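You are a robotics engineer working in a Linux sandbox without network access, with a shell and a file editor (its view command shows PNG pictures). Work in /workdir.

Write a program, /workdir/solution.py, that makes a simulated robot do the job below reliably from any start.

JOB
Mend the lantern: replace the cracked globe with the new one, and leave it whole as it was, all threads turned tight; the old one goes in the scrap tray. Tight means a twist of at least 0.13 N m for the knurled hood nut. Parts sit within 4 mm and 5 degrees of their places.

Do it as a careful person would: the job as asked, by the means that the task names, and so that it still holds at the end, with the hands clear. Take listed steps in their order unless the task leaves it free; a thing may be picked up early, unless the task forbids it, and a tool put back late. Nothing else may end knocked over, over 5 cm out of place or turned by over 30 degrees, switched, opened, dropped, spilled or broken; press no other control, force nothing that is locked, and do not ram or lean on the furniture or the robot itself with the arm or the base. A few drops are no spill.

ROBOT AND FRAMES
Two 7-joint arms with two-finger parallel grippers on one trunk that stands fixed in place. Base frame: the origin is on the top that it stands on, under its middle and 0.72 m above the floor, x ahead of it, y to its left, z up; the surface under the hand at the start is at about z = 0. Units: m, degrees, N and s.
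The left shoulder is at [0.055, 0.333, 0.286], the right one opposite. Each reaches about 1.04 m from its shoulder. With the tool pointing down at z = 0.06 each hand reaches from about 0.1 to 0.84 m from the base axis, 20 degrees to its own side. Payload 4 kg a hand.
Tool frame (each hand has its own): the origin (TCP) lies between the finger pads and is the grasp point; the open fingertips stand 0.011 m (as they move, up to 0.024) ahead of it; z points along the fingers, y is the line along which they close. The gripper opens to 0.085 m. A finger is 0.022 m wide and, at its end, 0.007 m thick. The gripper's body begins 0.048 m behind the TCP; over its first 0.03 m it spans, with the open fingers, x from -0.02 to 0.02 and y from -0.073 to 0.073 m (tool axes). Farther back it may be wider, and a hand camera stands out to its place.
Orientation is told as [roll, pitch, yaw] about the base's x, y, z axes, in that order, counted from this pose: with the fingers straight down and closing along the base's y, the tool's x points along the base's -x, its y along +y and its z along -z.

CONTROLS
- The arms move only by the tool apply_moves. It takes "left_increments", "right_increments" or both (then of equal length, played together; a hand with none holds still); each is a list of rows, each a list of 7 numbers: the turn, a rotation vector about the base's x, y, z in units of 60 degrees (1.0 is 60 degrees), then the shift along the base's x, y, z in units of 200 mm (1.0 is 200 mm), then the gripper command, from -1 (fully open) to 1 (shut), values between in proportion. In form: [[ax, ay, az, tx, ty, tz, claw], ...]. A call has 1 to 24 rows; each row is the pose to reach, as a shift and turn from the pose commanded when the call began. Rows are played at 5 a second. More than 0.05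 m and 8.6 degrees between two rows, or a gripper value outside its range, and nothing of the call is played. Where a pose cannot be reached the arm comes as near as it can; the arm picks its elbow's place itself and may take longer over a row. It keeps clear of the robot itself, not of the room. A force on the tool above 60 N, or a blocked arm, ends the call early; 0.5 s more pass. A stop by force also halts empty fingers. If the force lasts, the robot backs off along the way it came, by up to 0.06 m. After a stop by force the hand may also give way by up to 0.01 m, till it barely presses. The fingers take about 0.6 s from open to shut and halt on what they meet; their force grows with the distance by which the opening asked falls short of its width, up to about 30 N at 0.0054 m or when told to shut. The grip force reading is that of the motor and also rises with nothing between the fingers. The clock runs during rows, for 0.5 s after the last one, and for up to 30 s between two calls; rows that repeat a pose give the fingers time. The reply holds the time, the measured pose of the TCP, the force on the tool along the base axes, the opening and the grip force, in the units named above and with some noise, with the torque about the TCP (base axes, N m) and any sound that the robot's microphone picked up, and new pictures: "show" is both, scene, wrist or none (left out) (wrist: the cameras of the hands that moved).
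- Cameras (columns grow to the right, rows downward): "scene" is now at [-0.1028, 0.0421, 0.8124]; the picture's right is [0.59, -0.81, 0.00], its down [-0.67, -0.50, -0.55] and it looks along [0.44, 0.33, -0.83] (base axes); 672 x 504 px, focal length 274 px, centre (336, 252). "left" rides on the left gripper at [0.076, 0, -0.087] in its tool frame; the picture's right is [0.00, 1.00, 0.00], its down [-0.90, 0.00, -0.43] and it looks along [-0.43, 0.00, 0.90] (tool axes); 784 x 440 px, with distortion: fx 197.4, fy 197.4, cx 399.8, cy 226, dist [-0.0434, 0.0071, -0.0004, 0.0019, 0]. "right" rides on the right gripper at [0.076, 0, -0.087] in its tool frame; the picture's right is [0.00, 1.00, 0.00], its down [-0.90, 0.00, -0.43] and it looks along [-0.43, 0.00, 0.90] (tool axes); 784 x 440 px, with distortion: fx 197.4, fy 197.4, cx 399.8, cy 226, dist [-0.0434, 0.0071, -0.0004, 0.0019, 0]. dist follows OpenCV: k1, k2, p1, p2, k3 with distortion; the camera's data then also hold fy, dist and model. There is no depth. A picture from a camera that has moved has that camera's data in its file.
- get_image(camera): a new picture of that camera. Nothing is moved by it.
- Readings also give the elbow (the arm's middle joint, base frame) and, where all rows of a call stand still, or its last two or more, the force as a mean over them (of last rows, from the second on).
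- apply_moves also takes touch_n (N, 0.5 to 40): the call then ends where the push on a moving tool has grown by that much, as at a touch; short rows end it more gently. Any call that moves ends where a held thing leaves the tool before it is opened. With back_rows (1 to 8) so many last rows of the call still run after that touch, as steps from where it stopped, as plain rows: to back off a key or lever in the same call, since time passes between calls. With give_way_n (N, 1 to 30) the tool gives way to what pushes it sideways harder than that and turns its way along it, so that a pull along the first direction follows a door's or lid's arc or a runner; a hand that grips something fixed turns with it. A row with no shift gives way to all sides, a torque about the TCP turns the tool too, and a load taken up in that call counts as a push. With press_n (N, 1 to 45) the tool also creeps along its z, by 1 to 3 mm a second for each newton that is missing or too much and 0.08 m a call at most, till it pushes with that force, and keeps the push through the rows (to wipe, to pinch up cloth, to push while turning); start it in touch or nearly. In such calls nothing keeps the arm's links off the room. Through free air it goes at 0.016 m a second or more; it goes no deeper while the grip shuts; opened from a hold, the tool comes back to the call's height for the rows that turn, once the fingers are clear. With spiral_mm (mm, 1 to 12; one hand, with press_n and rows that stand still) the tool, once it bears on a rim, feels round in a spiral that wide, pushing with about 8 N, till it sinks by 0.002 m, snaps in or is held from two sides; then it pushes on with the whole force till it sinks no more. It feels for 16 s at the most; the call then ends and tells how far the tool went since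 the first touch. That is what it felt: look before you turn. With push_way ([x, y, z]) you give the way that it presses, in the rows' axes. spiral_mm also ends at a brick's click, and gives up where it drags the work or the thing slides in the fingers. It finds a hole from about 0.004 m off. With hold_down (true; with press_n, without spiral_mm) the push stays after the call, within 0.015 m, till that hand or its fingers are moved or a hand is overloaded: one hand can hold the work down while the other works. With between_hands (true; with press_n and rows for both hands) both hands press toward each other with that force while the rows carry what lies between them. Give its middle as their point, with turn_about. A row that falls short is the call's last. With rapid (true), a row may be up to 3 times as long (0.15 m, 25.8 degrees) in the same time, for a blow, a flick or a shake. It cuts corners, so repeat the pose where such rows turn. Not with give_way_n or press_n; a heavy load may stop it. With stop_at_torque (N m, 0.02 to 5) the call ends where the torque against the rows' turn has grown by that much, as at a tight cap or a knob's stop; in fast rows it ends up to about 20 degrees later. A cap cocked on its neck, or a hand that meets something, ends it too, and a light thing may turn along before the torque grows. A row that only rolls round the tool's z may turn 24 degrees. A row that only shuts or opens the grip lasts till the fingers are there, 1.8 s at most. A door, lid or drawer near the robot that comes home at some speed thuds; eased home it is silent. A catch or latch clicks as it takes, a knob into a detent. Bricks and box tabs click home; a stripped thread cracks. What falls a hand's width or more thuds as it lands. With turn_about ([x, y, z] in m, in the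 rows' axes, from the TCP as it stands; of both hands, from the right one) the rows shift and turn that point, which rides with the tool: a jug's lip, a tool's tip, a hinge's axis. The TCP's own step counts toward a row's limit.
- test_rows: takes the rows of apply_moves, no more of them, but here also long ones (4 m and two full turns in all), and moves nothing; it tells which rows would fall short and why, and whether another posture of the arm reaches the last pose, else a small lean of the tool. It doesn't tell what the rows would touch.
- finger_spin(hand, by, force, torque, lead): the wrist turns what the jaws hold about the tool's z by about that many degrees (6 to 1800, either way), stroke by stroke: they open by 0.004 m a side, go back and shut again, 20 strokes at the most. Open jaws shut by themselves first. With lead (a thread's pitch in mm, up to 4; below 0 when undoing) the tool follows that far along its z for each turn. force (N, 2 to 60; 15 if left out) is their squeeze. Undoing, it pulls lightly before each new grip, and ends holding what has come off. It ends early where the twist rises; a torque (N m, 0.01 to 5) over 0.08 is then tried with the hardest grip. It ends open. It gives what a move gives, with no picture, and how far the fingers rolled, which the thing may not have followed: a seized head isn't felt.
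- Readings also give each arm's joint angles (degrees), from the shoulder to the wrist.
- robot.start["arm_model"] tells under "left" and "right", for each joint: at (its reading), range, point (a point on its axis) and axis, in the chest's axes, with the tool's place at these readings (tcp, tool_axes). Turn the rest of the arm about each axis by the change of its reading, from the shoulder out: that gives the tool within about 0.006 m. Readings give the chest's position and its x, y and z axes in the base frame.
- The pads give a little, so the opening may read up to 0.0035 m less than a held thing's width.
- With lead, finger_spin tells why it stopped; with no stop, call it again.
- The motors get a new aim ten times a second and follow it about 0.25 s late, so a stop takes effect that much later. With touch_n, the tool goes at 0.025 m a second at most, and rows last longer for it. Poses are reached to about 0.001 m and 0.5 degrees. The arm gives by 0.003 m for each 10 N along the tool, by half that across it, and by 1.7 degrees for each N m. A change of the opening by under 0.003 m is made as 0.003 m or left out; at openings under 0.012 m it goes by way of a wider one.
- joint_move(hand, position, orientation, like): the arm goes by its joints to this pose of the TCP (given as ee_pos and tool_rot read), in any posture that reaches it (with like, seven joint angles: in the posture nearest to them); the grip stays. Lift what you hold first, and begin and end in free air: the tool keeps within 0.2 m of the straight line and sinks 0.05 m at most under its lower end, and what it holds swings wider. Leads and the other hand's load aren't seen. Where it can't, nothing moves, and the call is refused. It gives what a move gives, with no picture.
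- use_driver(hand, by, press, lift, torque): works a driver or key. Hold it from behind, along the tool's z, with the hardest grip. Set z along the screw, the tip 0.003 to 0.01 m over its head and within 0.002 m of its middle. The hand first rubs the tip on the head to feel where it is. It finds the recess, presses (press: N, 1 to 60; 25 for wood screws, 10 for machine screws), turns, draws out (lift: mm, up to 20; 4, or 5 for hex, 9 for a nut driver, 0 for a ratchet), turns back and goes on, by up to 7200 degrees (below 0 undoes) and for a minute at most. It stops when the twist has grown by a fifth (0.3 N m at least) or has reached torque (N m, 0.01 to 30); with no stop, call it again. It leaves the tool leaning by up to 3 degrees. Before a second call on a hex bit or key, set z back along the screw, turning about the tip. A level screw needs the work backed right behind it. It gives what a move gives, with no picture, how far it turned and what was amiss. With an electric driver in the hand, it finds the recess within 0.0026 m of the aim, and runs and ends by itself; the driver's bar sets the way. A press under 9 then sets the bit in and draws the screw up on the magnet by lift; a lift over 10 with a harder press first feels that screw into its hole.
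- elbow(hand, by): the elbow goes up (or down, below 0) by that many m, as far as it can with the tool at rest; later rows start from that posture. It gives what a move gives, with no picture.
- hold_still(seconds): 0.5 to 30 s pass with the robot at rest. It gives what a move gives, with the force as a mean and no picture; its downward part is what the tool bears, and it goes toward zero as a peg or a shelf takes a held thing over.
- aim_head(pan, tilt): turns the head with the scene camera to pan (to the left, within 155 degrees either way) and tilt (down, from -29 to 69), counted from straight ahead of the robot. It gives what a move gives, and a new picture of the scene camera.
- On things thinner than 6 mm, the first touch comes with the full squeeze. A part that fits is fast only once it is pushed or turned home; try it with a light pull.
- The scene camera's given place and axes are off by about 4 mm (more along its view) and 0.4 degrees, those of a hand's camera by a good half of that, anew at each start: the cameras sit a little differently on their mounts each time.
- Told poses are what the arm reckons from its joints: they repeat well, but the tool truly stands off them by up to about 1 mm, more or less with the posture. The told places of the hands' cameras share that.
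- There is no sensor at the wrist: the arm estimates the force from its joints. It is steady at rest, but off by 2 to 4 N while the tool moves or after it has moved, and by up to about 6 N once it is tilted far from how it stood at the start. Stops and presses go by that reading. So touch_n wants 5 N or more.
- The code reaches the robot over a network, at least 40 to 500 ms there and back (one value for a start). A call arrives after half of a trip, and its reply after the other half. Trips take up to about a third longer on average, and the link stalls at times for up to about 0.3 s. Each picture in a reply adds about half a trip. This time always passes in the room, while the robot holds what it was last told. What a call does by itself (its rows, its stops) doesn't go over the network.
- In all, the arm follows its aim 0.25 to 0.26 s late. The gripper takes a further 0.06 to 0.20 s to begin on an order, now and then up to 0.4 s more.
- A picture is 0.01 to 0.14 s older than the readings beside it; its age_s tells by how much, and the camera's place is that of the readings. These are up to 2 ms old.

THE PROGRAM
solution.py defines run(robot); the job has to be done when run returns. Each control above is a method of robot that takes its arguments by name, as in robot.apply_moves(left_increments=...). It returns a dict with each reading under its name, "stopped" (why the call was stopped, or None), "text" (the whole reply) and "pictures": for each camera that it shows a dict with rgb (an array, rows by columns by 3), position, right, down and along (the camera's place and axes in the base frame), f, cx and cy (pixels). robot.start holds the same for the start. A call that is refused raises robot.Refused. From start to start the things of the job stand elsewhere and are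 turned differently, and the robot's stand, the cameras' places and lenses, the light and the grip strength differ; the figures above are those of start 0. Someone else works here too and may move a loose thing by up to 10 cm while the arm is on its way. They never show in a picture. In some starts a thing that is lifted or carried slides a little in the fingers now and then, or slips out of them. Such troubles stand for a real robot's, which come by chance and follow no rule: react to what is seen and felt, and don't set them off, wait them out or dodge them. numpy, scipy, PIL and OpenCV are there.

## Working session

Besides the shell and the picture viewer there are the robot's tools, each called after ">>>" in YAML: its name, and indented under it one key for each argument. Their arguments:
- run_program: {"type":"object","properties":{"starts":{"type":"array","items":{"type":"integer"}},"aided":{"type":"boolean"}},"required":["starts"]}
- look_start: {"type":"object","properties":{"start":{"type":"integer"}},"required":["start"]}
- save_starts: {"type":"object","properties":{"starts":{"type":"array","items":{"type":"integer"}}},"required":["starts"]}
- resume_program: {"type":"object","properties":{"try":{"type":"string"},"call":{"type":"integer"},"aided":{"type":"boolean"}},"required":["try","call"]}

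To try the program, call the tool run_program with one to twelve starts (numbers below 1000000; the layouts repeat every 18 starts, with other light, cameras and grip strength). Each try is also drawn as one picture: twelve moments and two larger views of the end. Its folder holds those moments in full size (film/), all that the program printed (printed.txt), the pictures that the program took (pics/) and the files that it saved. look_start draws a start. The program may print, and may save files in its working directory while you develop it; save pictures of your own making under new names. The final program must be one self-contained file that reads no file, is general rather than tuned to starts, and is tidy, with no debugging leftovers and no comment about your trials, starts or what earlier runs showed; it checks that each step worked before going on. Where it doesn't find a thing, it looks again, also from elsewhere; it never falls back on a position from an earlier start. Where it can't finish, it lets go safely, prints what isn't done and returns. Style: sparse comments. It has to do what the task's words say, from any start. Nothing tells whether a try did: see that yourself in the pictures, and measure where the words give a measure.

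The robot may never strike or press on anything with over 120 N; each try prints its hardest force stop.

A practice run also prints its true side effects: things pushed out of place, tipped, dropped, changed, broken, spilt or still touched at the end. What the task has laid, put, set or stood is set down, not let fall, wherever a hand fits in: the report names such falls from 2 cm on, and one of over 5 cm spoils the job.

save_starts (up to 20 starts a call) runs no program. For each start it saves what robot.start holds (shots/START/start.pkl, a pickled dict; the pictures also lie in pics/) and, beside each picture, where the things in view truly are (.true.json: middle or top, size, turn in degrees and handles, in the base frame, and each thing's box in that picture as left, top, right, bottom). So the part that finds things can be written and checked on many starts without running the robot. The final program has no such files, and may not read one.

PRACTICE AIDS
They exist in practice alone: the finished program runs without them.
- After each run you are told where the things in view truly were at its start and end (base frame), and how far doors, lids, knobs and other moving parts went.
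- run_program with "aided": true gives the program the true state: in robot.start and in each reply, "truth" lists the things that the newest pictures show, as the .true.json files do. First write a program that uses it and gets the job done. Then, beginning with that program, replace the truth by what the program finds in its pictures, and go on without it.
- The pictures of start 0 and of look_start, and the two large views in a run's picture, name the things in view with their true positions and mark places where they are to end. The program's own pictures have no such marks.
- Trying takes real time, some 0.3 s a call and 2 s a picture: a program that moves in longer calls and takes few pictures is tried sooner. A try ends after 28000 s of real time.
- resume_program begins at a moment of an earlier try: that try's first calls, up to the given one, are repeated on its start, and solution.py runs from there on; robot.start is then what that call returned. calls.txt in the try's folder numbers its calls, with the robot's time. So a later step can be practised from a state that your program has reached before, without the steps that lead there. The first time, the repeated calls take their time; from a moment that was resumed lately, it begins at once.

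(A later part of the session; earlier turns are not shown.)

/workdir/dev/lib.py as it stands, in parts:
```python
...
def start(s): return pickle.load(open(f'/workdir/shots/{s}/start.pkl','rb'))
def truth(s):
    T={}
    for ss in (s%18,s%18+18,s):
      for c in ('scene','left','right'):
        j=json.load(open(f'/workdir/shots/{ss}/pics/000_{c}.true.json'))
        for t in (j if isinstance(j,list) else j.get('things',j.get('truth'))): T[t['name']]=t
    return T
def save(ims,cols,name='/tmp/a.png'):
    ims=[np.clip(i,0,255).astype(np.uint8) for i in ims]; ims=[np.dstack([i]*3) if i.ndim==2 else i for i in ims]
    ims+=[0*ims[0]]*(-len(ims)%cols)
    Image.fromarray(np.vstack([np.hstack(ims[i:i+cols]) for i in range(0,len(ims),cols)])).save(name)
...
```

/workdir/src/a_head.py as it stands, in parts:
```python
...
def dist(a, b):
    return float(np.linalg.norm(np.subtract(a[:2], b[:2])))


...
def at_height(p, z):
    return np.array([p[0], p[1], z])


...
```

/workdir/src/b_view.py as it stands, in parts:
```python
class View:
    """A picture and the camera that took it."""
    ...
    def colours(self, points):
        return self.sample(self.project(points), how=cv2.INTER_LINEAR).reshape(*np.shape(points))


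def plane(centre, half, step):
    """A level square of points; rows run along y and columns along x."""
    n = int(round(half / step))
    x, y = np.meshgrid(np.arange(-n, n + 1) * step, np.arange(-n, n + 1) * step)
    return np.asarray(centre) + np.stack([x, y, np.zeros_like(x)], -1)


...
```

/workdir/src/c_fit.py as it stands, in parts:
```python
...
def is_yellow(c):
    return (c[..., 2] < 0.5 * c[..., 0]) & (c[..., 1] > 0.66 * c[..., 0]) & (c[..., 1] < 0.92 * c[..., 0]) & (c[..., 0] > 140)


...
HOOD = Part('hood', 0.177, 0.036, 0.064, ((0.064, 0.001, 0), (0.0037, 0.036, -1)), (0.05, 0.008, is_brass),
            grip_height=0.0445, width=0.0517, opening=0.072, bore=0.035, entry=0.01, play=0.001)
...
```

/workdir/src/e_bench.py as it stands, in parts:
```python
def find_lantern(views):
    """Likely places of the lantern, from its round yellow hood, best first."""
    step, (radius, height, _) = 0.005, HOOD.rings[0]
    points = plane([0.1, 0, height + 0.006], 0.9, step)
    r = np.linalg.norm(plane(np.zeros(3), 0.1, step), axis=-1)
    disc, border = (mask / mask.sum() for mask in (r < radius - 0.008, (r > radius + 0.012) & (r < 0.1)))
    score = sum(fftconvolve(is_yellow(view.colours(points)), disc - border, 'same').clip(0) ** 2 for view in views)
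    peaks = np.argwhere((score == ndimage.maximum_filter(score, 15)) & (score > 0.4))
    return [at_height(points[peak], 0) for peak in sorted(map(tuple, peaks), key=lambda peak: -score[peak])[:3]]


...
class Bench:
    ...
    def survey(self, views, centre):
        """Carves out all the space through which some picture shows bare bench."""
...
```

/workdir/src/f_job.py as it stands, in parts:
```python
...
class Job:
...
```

```bash
cd /workdir && cat src/f_job.py; cat dev/dbg.py dev/lib.py mk.sh
```

```text
LANTERN = {'tank': (0.07, 0.09), 'burner': (0.03, 0.165), 'rod': (0.005, ROD_TOP)}
NUDGES = np.array([(0, 0), (1, 0), (-1, 0), (0, 1), (0, -1), (2, 0), (-2, 0), (1.2, 1.2), (-1.2, -1.2), (1.2, -1.2), (-1.2, 1.2)])
TOUCH = 5.5


class Dropped(Trouble):
    """The part is no longer in the hand."""


@dataclass
class Hold:
    """A part in the hand, with its foot and axis in tool axes."""
    part: Part
    stance: Stance
    foot: np.ndarray
    axis: np.ndarray

    def spheres(self):
        part = self.part
        rims = [circle(self.foot, self.axis, part.radius, height, 16) for height in (0, part.height / 2)]
        return np.c_[np.vstack(rims), np.full(32, 0.004)]


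class Job:
    def __init__(self, robot):
        self.link = Link(robot)
        self.arms = [Arm(self.link, side) for side in ('left', 'right')]
        self.bench = Bench(self.arms)
        self.arm = self.centre = self.tray = self.hold = None
        self.where, self.stances = {}, {}

    # What stands where

    def note(self, part, foot):
        self.where[part] = foot
        self.bench.stand(part.name, foot, part.radius, part.height)

    def on_lantern(self, part):
        return part in self.where and self.where[part][2] > 0.05

    def lantern_names(self):
        return (*LANTERN, *(part.name for part in self.where if self.on_lantern(part)))

    def note_lantern(self, centre):
        self.centre = at_height(centre, 0)
        for name, size in LANTERN.items():
            self.bench.stand(name, self.centre, *size)
        for part in filter(self.on_lantern, self.where):
            self.note(part, at_height(centre, part.seat))

    def note_tray(self, middle):
        self.tray = middle
        self.bench.stand('tray', at_height(middle, 0), 0.1, 0.03)

    def upright(self, p, turn=0.0, lean=0.0):
        """Tool axes at p with the wrist rolled by `turn` from the middle of its range."""
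        return attitude(bearing(p - self.arm.base) + 180 + turn, lean)

    # Moving about

    def check_hold(self, stopped=None):
        if self.hold and self.arm.width < self.hold.part.width - 0.006:
            raise Dropped(f'the {self.hold.part.name} slipped out of the hand')
        if stopped:
            raise Trouble(f'the arm was stopped: {stopped}')

    def way_is_clear(self, begin, end):
        carried = hand_spheres(self.arm.width)
        if self.hold:
            carried = np.vstack([carried, self.hold.spheres()])
        return all(self.bench.clearance(arm_spheres(self.arm, joints, carried)) > 0.012 for joints in np.linspace(begin, end, 25))

    def route(self, p, R):
        """The lowest clear way to a pose: straight up, across and straight down. Gives both heights."""
        arm, here = self.arm, self.arm.p
        for floor in (0, 0.12, 0.18, 0.24, 0.28, 0.32, 0.36, 0.41, 0.47):
            heights = max(here[2], floor), max(p[2], floor)
            begin, end = arm.solve(at_height(here, heights[0]), arm.R), arm.solve(at_height(p, heights[1]), R)
            if begin is not None and end is not None and self.way_is_clear(begin, end):
                return heights
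        return None

    def travel(self, p, R):
        heights = self.route(p, R)
        if heights is None:
            raise Trouble('there is no clear way for the arm')
        if heights[0] > self.arm.p[2] + 0.001:
            self.check_hold(self.arm.rise(heights[0] - self.arm.p[2]))
        self.check_hold(self.arm.swing(at_height(p, heights[1]), R))
        if heights[1] > p[2]:
            self.check_hold(self.arm.line(p, R))

    def feel_down(self, depth, beyond):
        """Sinks until the hand meets something, `beyond` past the depth expected at most. An early touch
        counts only if it comes twice. Gives how far short of that depth it ended, or None without a touch."""
        arm, goal, last = self.arm, self.arm.p[2] - depth, np.inf
        while True:
            stopped = arm.rise(goal - beyond - arm.p[2], step=0.004 if depth > 0.03 else 0.002, touch_n=TOUCH)
            self.check_hold()
            if not stopped:
                return None
            short = arm.p[2] - goal
            if short < 0.0015 or short > last - 0.001:
                return short
            last = short
            arm.rise(0.004)

    # Finding things

    def head_views(self, pans):
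        return [View(self.link.call('aim_head', pan=float(pan), tilt=62.0)['pictures']['scene']) for pan in pans]

    def views_round(self, centre, height=0.42):
        """Pictures from above `centre` and from either side of it, one after another."""
        base = self.arm.base
        azimuth, reach = bearing(centre - base), np.clip(dist(centre, base), 0.3, 0.6)
        for swing, out, turn, lean in ((0, 0, 0, 10), (-30, 0.1, 60, 15), (0, 0.14, 0, 25), (30, 0.1, -60, 15), (0, 0, -110, 10), (0, 0, 110, 10)):
            p = base + (reach + out) * heading(azimuth + swing) + height * UP
            R = self.upright(p, turn, lean)
            if strain(self.arm.solve(p, R)) < np.inf and self.route(p, R):
                self.travel(p, R)
                yield self.arm.look()

    def take_posts(self, near):
        """The nearer arm comes over the lantern and the other one keeps out of the way."""
        self.arm, idle = sorted(self.arms, key=lambda arm: dist(arm.base, near))
        azimuth = 35 * np.sign(idle.base[1])
        idle.jump(idle.base + 0.3 * heading(azimuth) + 0.48 * UP, attitude(azimuth + 180))
        self.bench.stand('idle hand', idle.p, 0.08, 0.4)
        self.arm.jump(near + 0.42 * UP, self.upright(near))
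        self.arm.grip(FULL_OPEN)

    def find_lantern(self):
        views = [View(picture) for picture in self.link.robot.start['pictures'].values()]
        for pans in ((0,), (-70, 70), (-140, 140)):
            views += self.head_views(pans)
            for near in find_lantern(views):
                if min(dist(arm.base, near) for arm in self.arms) > 0.75:
                    continue
                self.take_posts(near)
                found = search_part([self.arm.look()], HOOD, near + HOOD.seat * UP, 0.14, 0.002, LOOSE)
                if found and found[0].support > 0.4:
                    return at_height(found[0].foot, 0), views
        raise Trouble('the lantern was not found')

    def calibrate(self, near):
        arm, views = self.arm, []
        for height, turn, lean in ((0.33, -90, 20), (0.27, -90, 0), (0.27, 0, 0), (0.27, 90, 0)):
            arm.swing(near + height * UP, self.upright(near, turn, lean))
            views.append(arm.look())
        mount, hood = calibrate(views, near + HOOD.seat * UP)
        if hood.support < 0.55:
            return None, views
        arm.mount = mount
        return hood.foot, views

    def survey(self):
        for _ in range(3):
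            near, far_views = self.find_lantern()
            centre, views = self.calibrate(near)
            if centre is not None:
                break
        else:
            raise Trouble('the lantern could not be measured')
        for part in (NUT, HOOD, BAFFLE, GUARD, OLD_GLOBE):
            self.note(part, at_height(centre, part.seat))
        self.note_lantern(centre)
        far_views += self.head_views([bearing(self.centre) + pan for pan in (-50, 50)])
        self.arm.rise(0.15)
        views += self.views_round(self.centre)
        tray = find_tray(views + far_views, self.centre, 0.6)
        if tray is None:
            raise Trouble('the scrap tray was not found')
        self.note_tray(tray)
        globe = find_on_bench(views[1:], NEW_GLOBE, self.centre, 0.5)
        if globe is None:
            self.hunt(NEW_GLOBE, self.centre)
        else:
            self.note(NEW_GLOBE, globe)
        self.bench.survey(views + far_views, self.centre)

    def sight(self, part, near, within, view=None):
        found = search_part([view or self.arm.look()], part, near, within)
        enough = 0.3 if part is OLD_GLOBE else 0.45
        return at_height(found[0].foot, near[2]) if found and found[0].support > enough else None

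    def hunt(self, part, near):
        """Looks for a part from several places."""
        for height in (0.33, 0.45):
            views = list(self.views_round(near, height))
            foot = find_on_bench(views, part, at_height(near, 0), 0.5, 0.0015) if views else None
            if foot is not None:
                return self.note(part, foot)
        raise Trouble(f'the {part.name} was not found')

    def measure_rod(self):
        """Finds the bare rod's tip from two sides; the hand ends over it."""
        self.arm.grip(0.06)
        sights, top = [], self.centre + ROD_TOP * UP
        for turn in (90, 0, -90, -45, 45, 125):
            self.travel(self.centre + 0.262 * UP, self.upright(self.centre, turn))
            sight = sight_rod(self.arm.look(), top)
            sights += [sight] if sight else []
            if len(sights) > 1:
                shift, _, _, spread = np.linalg.lstsq(*map(np.array, zip(*sights)), rcond=None)
                if spread[-1] > 0.5:
                    return self.note_lantern(self.centre + np.r_[shift, 0])
        raise Trouble("the lantern's rod was not found")

    # Taking and putting

    def stance_at(self, part, foot, like=None):
        """The way to handle a part at a place; the one used there before, if it still serves."""
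        lantern = foot[2] > 0.05
        ignore = (part.name, 'tray') + (self.lantern_names() if lantern else ())
        known = self.stances.get((part, lantern))
        if known and (like is None or like.lean == known.lean) and rate_stance(self.arm, self.bench, part, foot, known, ignore) < 2.5:
            return known
        cost, stance = best_stance(self.arm, self.bench, part, foot, ignore, like)
        if cost == np.inf:
            raise Trouble(f'the hand has no room for the {part.name}')
        self.stances[part, lantern] = stance
        return stance

    def take_hold(self, part, stance, foot):
        R = self.arm.R
        self.hold = Hold(part, stance, (foot - self.arm.p) @ R, UP @ R)
        self.where.pop(part)
        self.bench.posts.pop(part.name)

    def look_in_hand(self):
        """Measures how the part sits in the fingers now."""
        hold, p, R = self.hold, self.arm.p, self.arm.R
        slack = np.array([0.003, 0.003, 0.001, 1.0, 1.0, 0.15]) if hold.part is NUT else LOOSE
        seen = fit_part([self.arm.look()], hold.part, p + R @ hold.foot, R @ hold.axis, slack, reaches=(8, 4, 2, 1.5))
        if seen.support > 0.45:
            hold.foot, hold.axis = (seen.foot - p) @ R, (UP if hold.part is NUT else seen.axis) @ R
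        return seen

    def pick(self, part):
        arm = self.arm
        for _ in range(6):
            foot = self.where[part]
            stance = self.stance_at(part, foot)
            hover = 0.04 if stance.lean else 0.03
            arm.grip(part.opening)
            for lift, within in ((0.1, 0.14), (hover, 0.02))[self.on_lantern(part):]:
                self.travel(stance.grip_point(part, foot) + lift * UP, stance.R)
                seen = self.sight(part, foot, within)
                if seen is None or dist(seen, foot) > 0.012:
                    break
                foot = seen
            else:
                arm.settle(stance.grip_point(part, foot) + hover * UP, stance.R, 0.0006)
                short = self.feel_down(arm.p[2] - stance.grip_point(part, foot)[2], 0)
                if short is None or short < 0.0015:
                    arm.grip(0)
                    if abs(arm.width - part.width) < 0.004:
                        return self.take_hold(part, stance, foot)
                    arm.grip(part.opening)
                arm.rise(hover + 0.02)
                continue
            if seen is None:
                self.hunt(part, foot)
            else:
                self.note(part, seen)
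        raise Trouble(f'the {part.name} could not be picked up')

    def lift_off(self):
        """Draws the held part straight up, clear of the rod if it is on it."""
        foot = self.arm.p + self.arm.R @ self.hold.foot
        if foot[2] > 0.05:
            self.check_hold(self.arm.rise(0.02, step=0.004))
            self.check_hold(self.arm.rise(max(ROD_TOP + 0.002 - foot[2], 0.005), step=0.012))
        else:
            self.check_hold(self.arm.rise(0.035, step=0.012))
        self.look_in_hand()

    def pose_for(self, foot, stance):
        """The tool's pose that has the held part upright, with its foot there."""
        hold, R = self.hold, stance.R
        askew = np.cross(R @ hold.axis, UP)
        if np.linalg.norm(askew) > np.radians(1.5):
            R = turned(unit(askew) * tilt_of(R @ hold.axis)) @ R
        return foot + hold.part.bore * UP - R @ (hold.foot + hold.part.bore * hold.axis), R

    def let_go(self, foot):
        part, self.hold = self.hold.part, None
        self.arm.grip(part.opening)
        self.note(part, foot)
        self.arm.rise(0.04, step=0.01)

    def set_down(self, foot):
        """Stands the held part on the bench or in the tray."""
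        stance = self.stance_at(self.hold.part, foot, self.hold.stance)
        self.travel(*self.pose_for(foot + 0.05 * UP, stance))
        self.look_in_hand()
        self.check_hold(self.arm.line(*self.pose_for(foot + 0.04 * UP, stance)))
        short = self.feel_down(0.04, 0.008)
        if short is not None and short < 0.012:
            self.let_go(foot)
            return True
        self.arm.rise(0.05)
        return False

    def park(self):
        part = self.hold.part
        for _ in range(3):
            options = []
            for foot in self.bench.free_places(part, self.centre):
                if 0.26 < dist(foot, self.arm.base) < 0.72 and all(dist(foot, other) > 0.05 for _, other in options):
                    options.append((best_stance(self.arm, self.bench, part, foot, (), self.hold.stance)[0] + 0.1 * len(options), foot))
                    if len(options) == 12 or options[-1][0] < 0.6:
                        break
            cost, foot = min(options, key=lambda option: option[0], default=(np.inf, None))
            if cost == np.inf:
                break
            if self.set_down(foot):
                return
            self.bench.stand(f'something at {foot}', foot, 0.04, 0.08)
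        raise Trouble(f'no free place was found for the {part.name}')

    def line_up(self, stance, nudge):
        """Brings the held part just above where it enters its place on the lantern. Gives the way left."""
        part = self.hold.part
        aside = part.play * (nudge[0] * heading(stance.yaw) + nudge[1] * heading(stance.yaw + 90))
        above = part.entry + 0.004
        self.arm.settle(*self.pose_for(self.centre + aside + (part.seat + above) * UP, stance), within=0.4 * part.play)
        self.check_hold()
        return (self.arm.p + self.arm.R @ self.hold.foot)[2] - part.seat

    def bring_over(self, stance):
        part = self.hold.part
        self.travel(*self.pose_for(self.centre + (ROD_TOP + 0.025) * UP, stance))
        self.look_in_hand()
        p, R = self.pose_for(self.centre + (ROD_TOP + 0.015) * UP, stance)
        self.check_hold(self.arm.line(p, R))
        drop = ROD_TOP + 0.015 - (part.seat + part.entry + 0.01)
        if drop > 0.003 and self.arm.line(p - drop * UP, R, step=0.005, touch_n=8):
            self.check_hold()

    def seat(self):
        """Lowers the held part into its place on the lantern."""
        part = self.hold.part
        stance = self.stance_at(part, at_height(self.centre, part.seat), self.hold.stance)
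        self.bring_over(stance)
        for nudge in NUDGES:
            short = self.feel_down(self.line_up(stance, nudge), 0.006)
            if short is not None and short < 0.0025:
                self.let_go(at_height(self.centre, part.seat))
                return True
            self.arm.line(self.pose_for(self.centre + (part.seat + part.entry + 0.004) * UP, stance)[0], step=0.008)
            self.look_in_hand()
            if short is None:
                break
        return False

    def sits_well(self, part):
        seen = fit_part([self.arm.look()], part, at_height(self.centre, part.seat), slack=LOOSE)
        return seen.support > 0.3 and dist(seen.foot + part.height * seen.axis, self.centre) < 0.004 and abs(seen.foot[2] - part.seat) < 0.003

    # The nut

    def over_nut(self, lift, turn):
        """Centres the open fingers on the nut, which stands `lift` above its seat."""
        arm, p = self.arm, self.centre + (NUT.seat + NUT.grip_height + lift) * UP
        arm.grip(NUT.opening)
        if dist(arm.p, p) < 0.005 and arm.p[2] < 0.26:
            arm.rise(0.025)
        else:
            self.travel(p + 0.025 * UP, self.upright(p, turn))
        R = self.upright(p, turn)
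        if abs(arm.joints[2]) > 30:
            arm.rise(0.08)
            arm.jump(p + 0.1 * UP, R)
        arm.swing(p + 0.025 * UP, R)
        hood = self.sight(HOOD, self.centre + HOOD.seat * UP, 0.02)
        if hood is None:
            raise Trouble('the hood is not where it was')
        off = hood - at_height(self.centre, hood[2])
        self.note_lantern(self.centre + off * max(0, 1 - 0.0008 / max(np.linalg.norm(off), 1e-6)))
        arm.settle(at_height(self.centre, p[2] + 0.012), R)
        arm.rise(p[2] - arm.p[2], step=0.004)

    def unscrew(self):
        turns = 0.0
        for _ in range(8):
            self.over_nut(min(turns * 0.001, 0.005) + 0.0005, -70)
            rolled, why = self.arm.spin(-1800, torque=0.45)
            turns += rolled / 360
            if 'come off' in why:
                stance = Stance(bearing(self.arm.R[:, 1]) - 90, 0)
                return self.take_hold(NUT, stance, self.arm.p - NUT.grip_height * UP)
            if 'nothing' in why:
                raise Dropped('the hood nut fell off')
        raise Trouble('the hood nut did not come off')

    def start_thread(self, allowance):
        """Sets the held nut on the rod and turns it on until a light pull shows that it holds."""
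        arm = self.arm
        stance = Stance(bearing(self.centre - arm.base) + 180 + 130, 0)
        self.bring_over(stance)
        for nudge in NUDGES:
            short = self.feel_down(self.line_up(stance, nudge) - 0.006, 0.005)
            if short is None:
                return False
            if short < allowance:
                self.check_hold(arm.roll(-264, press_n=5))
                height = arm.p[2]
                arm.rise(0.0033, step=0.001)
                if arm.p[2] - height < 0.001:
                    arm.rise(-0.0018, step=0.001)
                    self.hold = None
                    self.note(NUT, self.centre + NUT.seat * UP)
                    return True
                arm.rise(0.006)
                arm.roll(264)
            else:
                arm.rise(0.004)
            self.look_in_hand()
        return False

    def tighten(self):
        """Runs the nut down; it is tight when the twist rises and a second try moves it no further."""
        turns, twist, was_tight = 0.7, 0.22, False
        for _ in range(8):
            if not was_tight:
                self.over_nut(max(0.006 - turns * 0.001, 0) + 0.0015, 70)
            rolled, why = self.arm.spin(1800, torque=twist)
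            turns += rolled / 360
            tight = 'rose to the torque' in why
            if tight and was_tight and rolled < 30:
                return turns > 4
            was_tight = tight
            if turns > 9:
                twist = 0.17
        return False

    # The steps

    def take_off(self, part):
        for _ in range(3):
            try:
                self.unscrew() if part is NUT else self.pick(part)
                self.lift_off()
                if part is OLD_GLOBE:
                    self.set_down(self.tray)
                else:
                    self.park()
                return
            except Dropped:
                self.lost(part)

    def lost(self, part):
        self.hold = None
        self.arm.look()
        self.head_views([bearing(self.arm.p)])
        raise Trouble(f'the {part.name} was dropped')

    def put_on(self, part):
        for attempt in range(4):
            try:
                if part is not NUT:
                    self.measure_rod()
                self.pick(part)
                self.lift_off()
                if self.start_thread(0.0013 + 0.002 * attempt) if part is NUT else self.seat():
                    if part is NUT or self.sits_well(part):
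                        return
                    self.pick(part)
                self.lift_off()
                self.park()
            except Dropped:
                self.lost(part)
        raise Trouble(f'the {part.name} could not be put on')

    def finish(self):
        self.arm.grip(0.06)
        self.arm.rise(0.15)


def run(robot):
    job = Job(robot)
    job.survey()
    for part in (NUT, HOOD, BAFFLE, GUARD, OLD_GLOBE):
        job.take_off(part)
    for part in (NEW_GLOBE, GUARD, BAFFLE, HOOD, NUT):
        job.put_on(part)
    print('tight', job.tighten())
    job.finish()
import pickle, time
T0 = time.time()
np.set_printoptions(precision=2, suppress=True, linewidth=200)
_call = Link.call
MOUNT = [np.zeros(6)]
LOG = open('log.txt', 'w', buffering=1)
VERBOSE = [False]
TRUTH, SEEN = {}, {}
def _logged(self, control, **a):
    r = _call(self, control, **a)
    self.n = getattr(self, 'n', 0) + 1
    if control == 'get_image':
        cam = a['camera']; rd = self.readings
        d = dict(pic=r['pictures'][cam], truth=r.get('truth'))
        if cam != 'scene':
            d.update(p=np.array(rd[cam + '_ee_pos']), w=rd[cam + '_grip_width'], R=Rotation.from_euler('xyz', rd[cam + '_tool_rot'], degrees=True).as_matrix() @ FINGERS_DOWN)
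        d['mount'] = MOUNT[0]
        pickle.dump(d, open(f'{self.n:03d}.pkl', 'wb'))
    if control == 'aim_head':
        pickle.dump(dict(pic=r['pictures']['scene'], truth=r.get('truth')), open(f'{self.n:03d}s.pkl', 'wb'))
    for t in r.get('truth') or []:
        now = (t['centre'], t['yaw'], t['tilt']); TRUTH[t['name']] = t
        old = SEEN.setdefault(t['name'], now)
        if np.abs(np.subtract(old[0], now[0])).max() > 0.0015 or abs(old[2] - now[2]) > 1:
            print(f"   #{self.n} T {t['name']} {t['centre']} yaw {t['yaw']} tilt {t['tilt']}", file=LOG); SEEN[t['name']] = now
    if control not in ('test_rows', 'get_image', 'aim_head'):
        ex = [l[:260].replace('the force on the tool changed by as much as was asked', 'TOUCH').split('; the commanded')[0] for l in r['text'].split('\n') if not l.startswith(('left_', 'right_', 'time', 'chest', 'head', 'truth', 'left joints', 'right joints'))]
        side = a.get('hand') or ('right' if 'right_increments' in a else 'left')
        if True:
            g = lambda k: np.array(r[f'{side}_{k}'])
            print(f"#{self.n} [{r['time']:.0f}] {control[:5]} {side[0]} p={(g('ee_pos')*1000).round(1).tolist()} r={r[side+'_tool_rot']} F={r[side+'_force']} Tz={g('torque')[2]} w={g('grip_width')*1000:.1f} q={g('joint angles').round().astype(int).tolist()}".replace(', ', ','), *ex, file=LOG)
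        if VERBOSE[0] or any(w in r['text'] for w in ('heard', 'reach', 'left the', 'blocked')) or (r['stopped'] and 'as much as was asked' not in r['stopped']): print(f"#{self.n} [{r['time']:.0f}]", *ex)
    return r
Link.call = _logged
def tr(link, *names):
    for t in link.readings.get('truth') or []:
        if t['name'] in names: print('    T', t['name'], t['centre'], t['yaw'], t['tilt'], t['foot_top_z'])

def _fmt(x):
    if isinstance(x, Part): return x.name
    if isinstance(x, Sighting): return f'<{(x.foot*1000).round(1).tolist()} t{tilt_of(x.axis):.1f} s{x.support:.2f}>'
    if isinstance(x, np.ndarray): return str((x * 1000).round(1).tolist()) if x.size == 3 else '..'
    if isinstance(x, Stance): return f'St({x.yaw:.0f},{x.lean},{x.side})'
    if isinstance(x, float): return f'{x:.4f}'
    if isinstance(x, (tuple, list)): return '(' + ','.join(map(_fmt, x[:3])) + ')'
    return str(x)[:30]
def _wrap(name, loud):
    f = getattr(Job, name)
    def g(self, *a, **k):
        r = f(self, *a, **k)
        extra = ''
        if name == 'look_in_hand': extra = f' foot {_fmt(self.hold.foot)} ax {np.degrees(self.hold.axis).round(1).tolist()}'
        if name in ('measure_rod', 'over_nut', 'survey'): extra = ' C ' + _fmt(self.centre)
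        if name == 'calibrate': MOUNT[0] = self.arm.mount; extra = f' mount {(self.arm.mount * [1e3, 1e3, 1e3, 1, 1, 1]).round(2).tolist()}'
        if name == 'survey':
            extra += f' tray {_fmt(self.tray)} globe {_fmt(self.where[NEW_GLOBE])}'
            pickle.dump((self.bench.ground, self.bench.room, self.bench.clutter.data), open('map.pk', 'wb'))
        line = f"#{self.link.n} [{self.link.readings['time']:.0f}] {name}({','.join(map(_fmt, a))}) -> {_fmt(r)}{extra}".replace(', ', ',')
        print(line, file=LOG)
        if loud: print(line)
        return r
    setattr(Job, name, g)
if 'Job' in globals():
    for _n in 'calibrate sight measure_rod stance_at look_in_hand feel_down over_nut set_down sits_well line_up pick seat start_thread hunt unscrew'.split(): _wrap(_n, False)
    for _n in 'survey take_off put_on tighten'.split(): _wrap(_n, True)
import sys,pickle,json,glob
for _f in sorted(glob.glob('/workdir/src/*.py')): exec(compile(open(_f).read(),_f,'exec'))
from PIL import Image
def start(s): return pickle.load(open(f'/workdir/shots/{s}/start.pkl','rb'))
def truth(s):
    T={}
    for ss in (s%18,s%18+18,s):
      for c in ('scene','left','right'):
        j=json.load(open(f'/workdir/shots/{ss}/pics/000_{c}.true.json'))
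        for t in (j if isinstance(j,list) else j.get('things',j.get('truth'))): T[t['name']]=t
    return T
def save(ims,cols,name='/tmp/a.png'):
    ims=[np.clip(i,0,255).astype(np.uint8) for i in ims]; ims=[np.dstack([i]*3) if i.ndim==2 else i for i in ims]
    ims+=[0*ims[0]]*(-len(ims)%cols)
    Image.fromarray(np.vstack([np.hstack(ims[i:i+cols]) for i in range(0,len(ims),cols)])).save(name)
FIX4=np.array([-.00038,-.00075,-.0077,.08,.17,.04])
np.set_printoptions(precision=2,suppress=True,linewidth=170)
def V(f,w=None,fix=FIX4):
    d=pickle.load(open('/workdir/runs/'+f+'.pkl','rb')); v=View(d['pic'],fix); v.d=d
    w=d.get('w',w)
    if w is not None: mask_gripper(v,d['p'],d['R'],w)
    return v
def show(v,part=None,s=None,P=None,h=80,size=400,mask=True):
    sc=size/(2*h)
    u=v.project(P if P is not None else s.foot+s.axis*part.rings[0][1]).round().astype(int)
    rgb=v.picture['rgb'].copy()
    if mask: rgb[...,1]=np.where(v.hidden,np.minimum(rgb[...,1].astype(int)+40,255),rgb[...,1])
    im=np.array(Image.fromarray(rgb).crop((u[0]-h,u[1]-h,u[0]+h,u[1]+h)).resize((size,size),Image.BICUBIC))
    if part and s:
      for r,z,_ in part.rings:
        for p in (v.project(circle(s.foot,s.axis,r,z,40 if r>.02 else 12))-u+h+.5)*sc-.5: cv2.circle(im,tuple(p.round().astype(int)),1,(255,0,0),-1)
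    return im
#!/bin/bash
# mk.sh [extra files]: builds solution.py from src/ plus extras
cd /workdir; cat src/*.py "$@" > solution.py; python -m py_compile solution.py && wc -l solution.py
```

```bash
cd /workdir && cat dev/t4.py; cat dev/mont.py; python - <<'E'
exec(open('dev/lib.py').read())
ims=[]
for s in (0,1,5,8,10,4):
    st=start(s); ims.append(st['pictures']['scene']['rgb'])
save(ims,3)
E
```

```text
exec(open('dev/lib.py').read())
import time
for s in range(36):
    st=start(s); T=truth(s); vs=[View(st['pictures'][c]) for c in ('scene','left','right')]
    t=time.time(); L=find_lantern(vs); c=np.array(T['lantern hood']['centre'])
    print(s,[round(dist(l,c)*1000) for l in L],end='; ')
print()
for s in range(18):
    st=start(s); T=truth(s); c=at_height(T['lantern hood']['centre'],0)
    class RB: start=st
    link=Link(RB); arms=[Arm(link,k) for k in ('left','right')]; B=Bench(arms)
    yaw=T['lantern hood']['yaw']; tray=c+turned(yaw*UP)@[-.3,-.02,.004]; g=at_height(T['globe']['centre'],0)
    if 'lantern leaflet' in T:
        lf=T['lantern leaflet']; P=[[x,sg*.097*(1-z/.265),z] for x in np.arange(-.21,.211,.01) for z in np.arange(0,.266,.01) for sg in (-1,1)]
        B.clutter=cKDTree(np.array(P)@turned(lf['yaw']*UP).T+at_height(lf['centre'],0))
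    B.stand('tank',c,.07,.09); B.stand('burner',c,.03,.165); B.stand('rod',c,.005,.221); B.stand('new globe',g,.0405,.078)
    for A in sorted(arms,key=lambda a:dist(a.base,c))[:1 if s!=5 else 2]:
        out=[]
        for part,foot,ig in ((NUT,c+.213*UP,('tank','burner','rod')),(GUARD,c+.09*UP,('tank','burner','rod')),(OLD_GLOBE,c+.09*UP,('tank','burner','rod')),(OLD_GLOBE,tray,()),(NEW_GLOBE,g,('new globe',))):
            cost,S=best_stance(A,B,part,foot,ig); q=A.solve(S.grip_point(part,foot),S.R)
            out.append(f'{cost:.1f} y{S.yaw:.0f} '+('' if q is None else f'{q[[3,5,6]].round().astype(int)}'))
        print(s,A.side[0],' | '.join(out))
import sys, pickle
from PIL import Image
# mont.py out cols scale [crop l,t,r,b | -] files...
out, cols, sc, crop = sys.argv[1], int(sys.argv[2]), float(sys.argv[3]), sys.argv[4]
ims = []
for f in sys.argv[5:]:
    im = Image.fromarray(pickle.load(open(f, 'rb'))['pic']['rgb']) if f.endswith('.pkl') else Image.open(f).convert('RGB')
    if crop != '-': im = im.crop(tuple(map(int, crop.split(','))))
    ims.append(im.resize((int(im.width * sc), int(im.height * sc)), Image.LANCZOS))
w = max(i.width for i in ims); h = max(i.height for i in ims)
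W = Image.new('RGB', (w * cols, h * ((len(ims) + cols - 1) // cols)))
for k, im in enumerate(ims): W.paste(im, (w * (k % cols), h * (k // cols)))
W.save(out)
```

View /tmp/a.png

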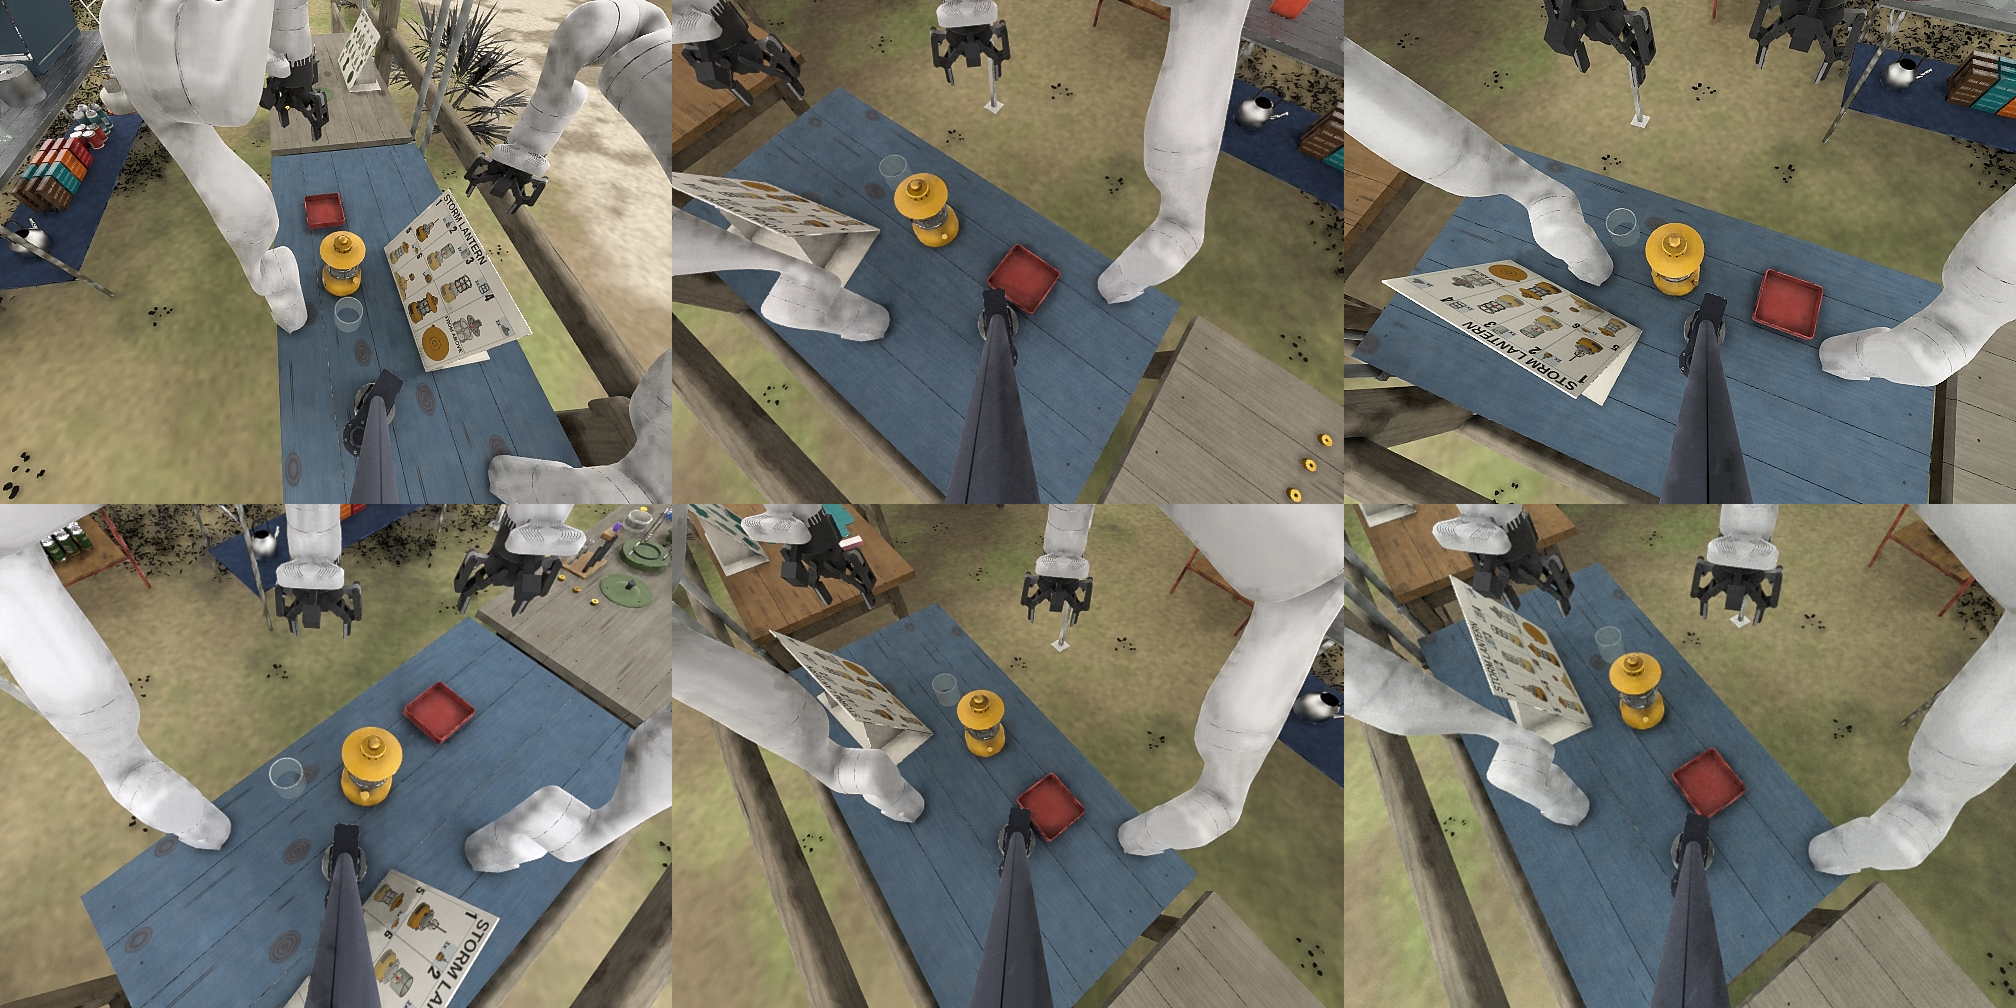

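```bash
cd /workdir && python - <<'E'
exec(open('dev/lib.py').read())
ims=[]
for s in (0,1,10,8):
    st=start(s); T=truth(s); c=np.array(T['lantern hood']['centre'])
    for cam in ('scene','left'):
        v=View(st['pictures'][cam])
        P=plane(at_height(c,.183),.25,.002); col=v.colours(P)
        ims.append(col); ims.append(is_yellow(col)*255.)
    print(s,c,[ (l.round(3)) for l in find_lantern([View(st['pictures']['scene'])])])
save(ims,4)
E
```

```text
0 [0.26 0.28 0.2 ] [array([0.34, 0.34, 0.  ])]
1 [0.31 0.14 0.2 ] [array([0.42, 0.18, 0.  ])]
10 [0.31 0.14 0.2 ] []
8 [ 0.21 -0.04  0.2 ] [array([ 0.3 , -0.06,  0.  ])]
```

View /tmp/a.png

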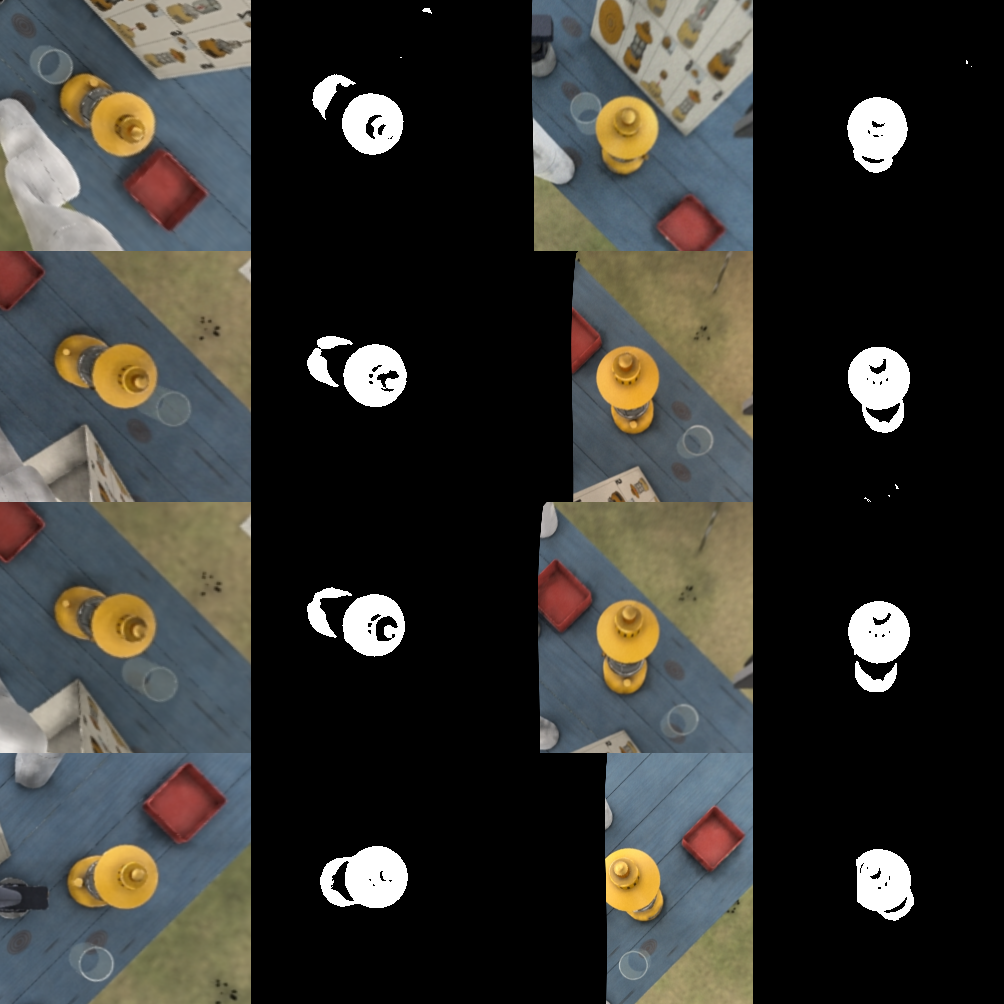

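```bash
cd /workdir && python - <<'E'
import re
p='src/e_bench.py'; s=open(p).read()
s=s.replace("points = plane([0.1, 0, height + 0.006], 0.9, step)","points = plane([0.1, 0, HOOD.seat + height], 0.9, step)")
s=s.replace("(score > 0.4))","(score > 0.25))")
open(p,'w').write(s)
E
python - <<'E'
exec(open('/workdir/dev/lib.py').read())
for s in range(36):
    st=start(s); T=truth(s); vs=[View(st['pictures'][c]) for c in ('scene','left','right')]
    L=find_lantern(vs); c=np.array(T['lantern hood']['centre'])
    print(s,[round(dist(l,c)*1000) for l in L],[round(dist(l,c)*1000) for l in find_lantern(vs[:1])],end='; ')
E
cat > dev/s1.py <<'E'


def run(robot):
    job = Job(robot)
    job.survey()
E
./mk.sh dev/dbg.py dev/s1.py
```

```text
0 [7] [2]; 1 [8, 746] [9]; 2 [8] [14]; 3 [2] [9]; 4 [4] [3]; 5 [11] [11]; 6 [4] [15]; 7 [1] [4]; 8 [13] [11]; 9 [9] [13]; 10 [4] [4]; 11 [3] [3]; 12 [7] [17]; 13 [9] [9]; 14 [5] [5]; 15 [8] [9]; 16 [7] [9]; 17 [9] [12]; 18 [2] [18]; 19 [13] [16]; 20 [8] [9]; 21 [7] [7]; 22 [4] [8]; 23 [11] [11]; 24 [4] [9]; 25 [6] [4]; 26 [13] [15]; 27 [4] [8]; 28 [9] [9]; 29 [7] [7]; 30 [6] [4]; 31 [8] [4]; 32 [7] [5]; 33 [8] [14]; 34 [7] [20]; 35 [5] [10, 10]; 1207 solution.py
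```

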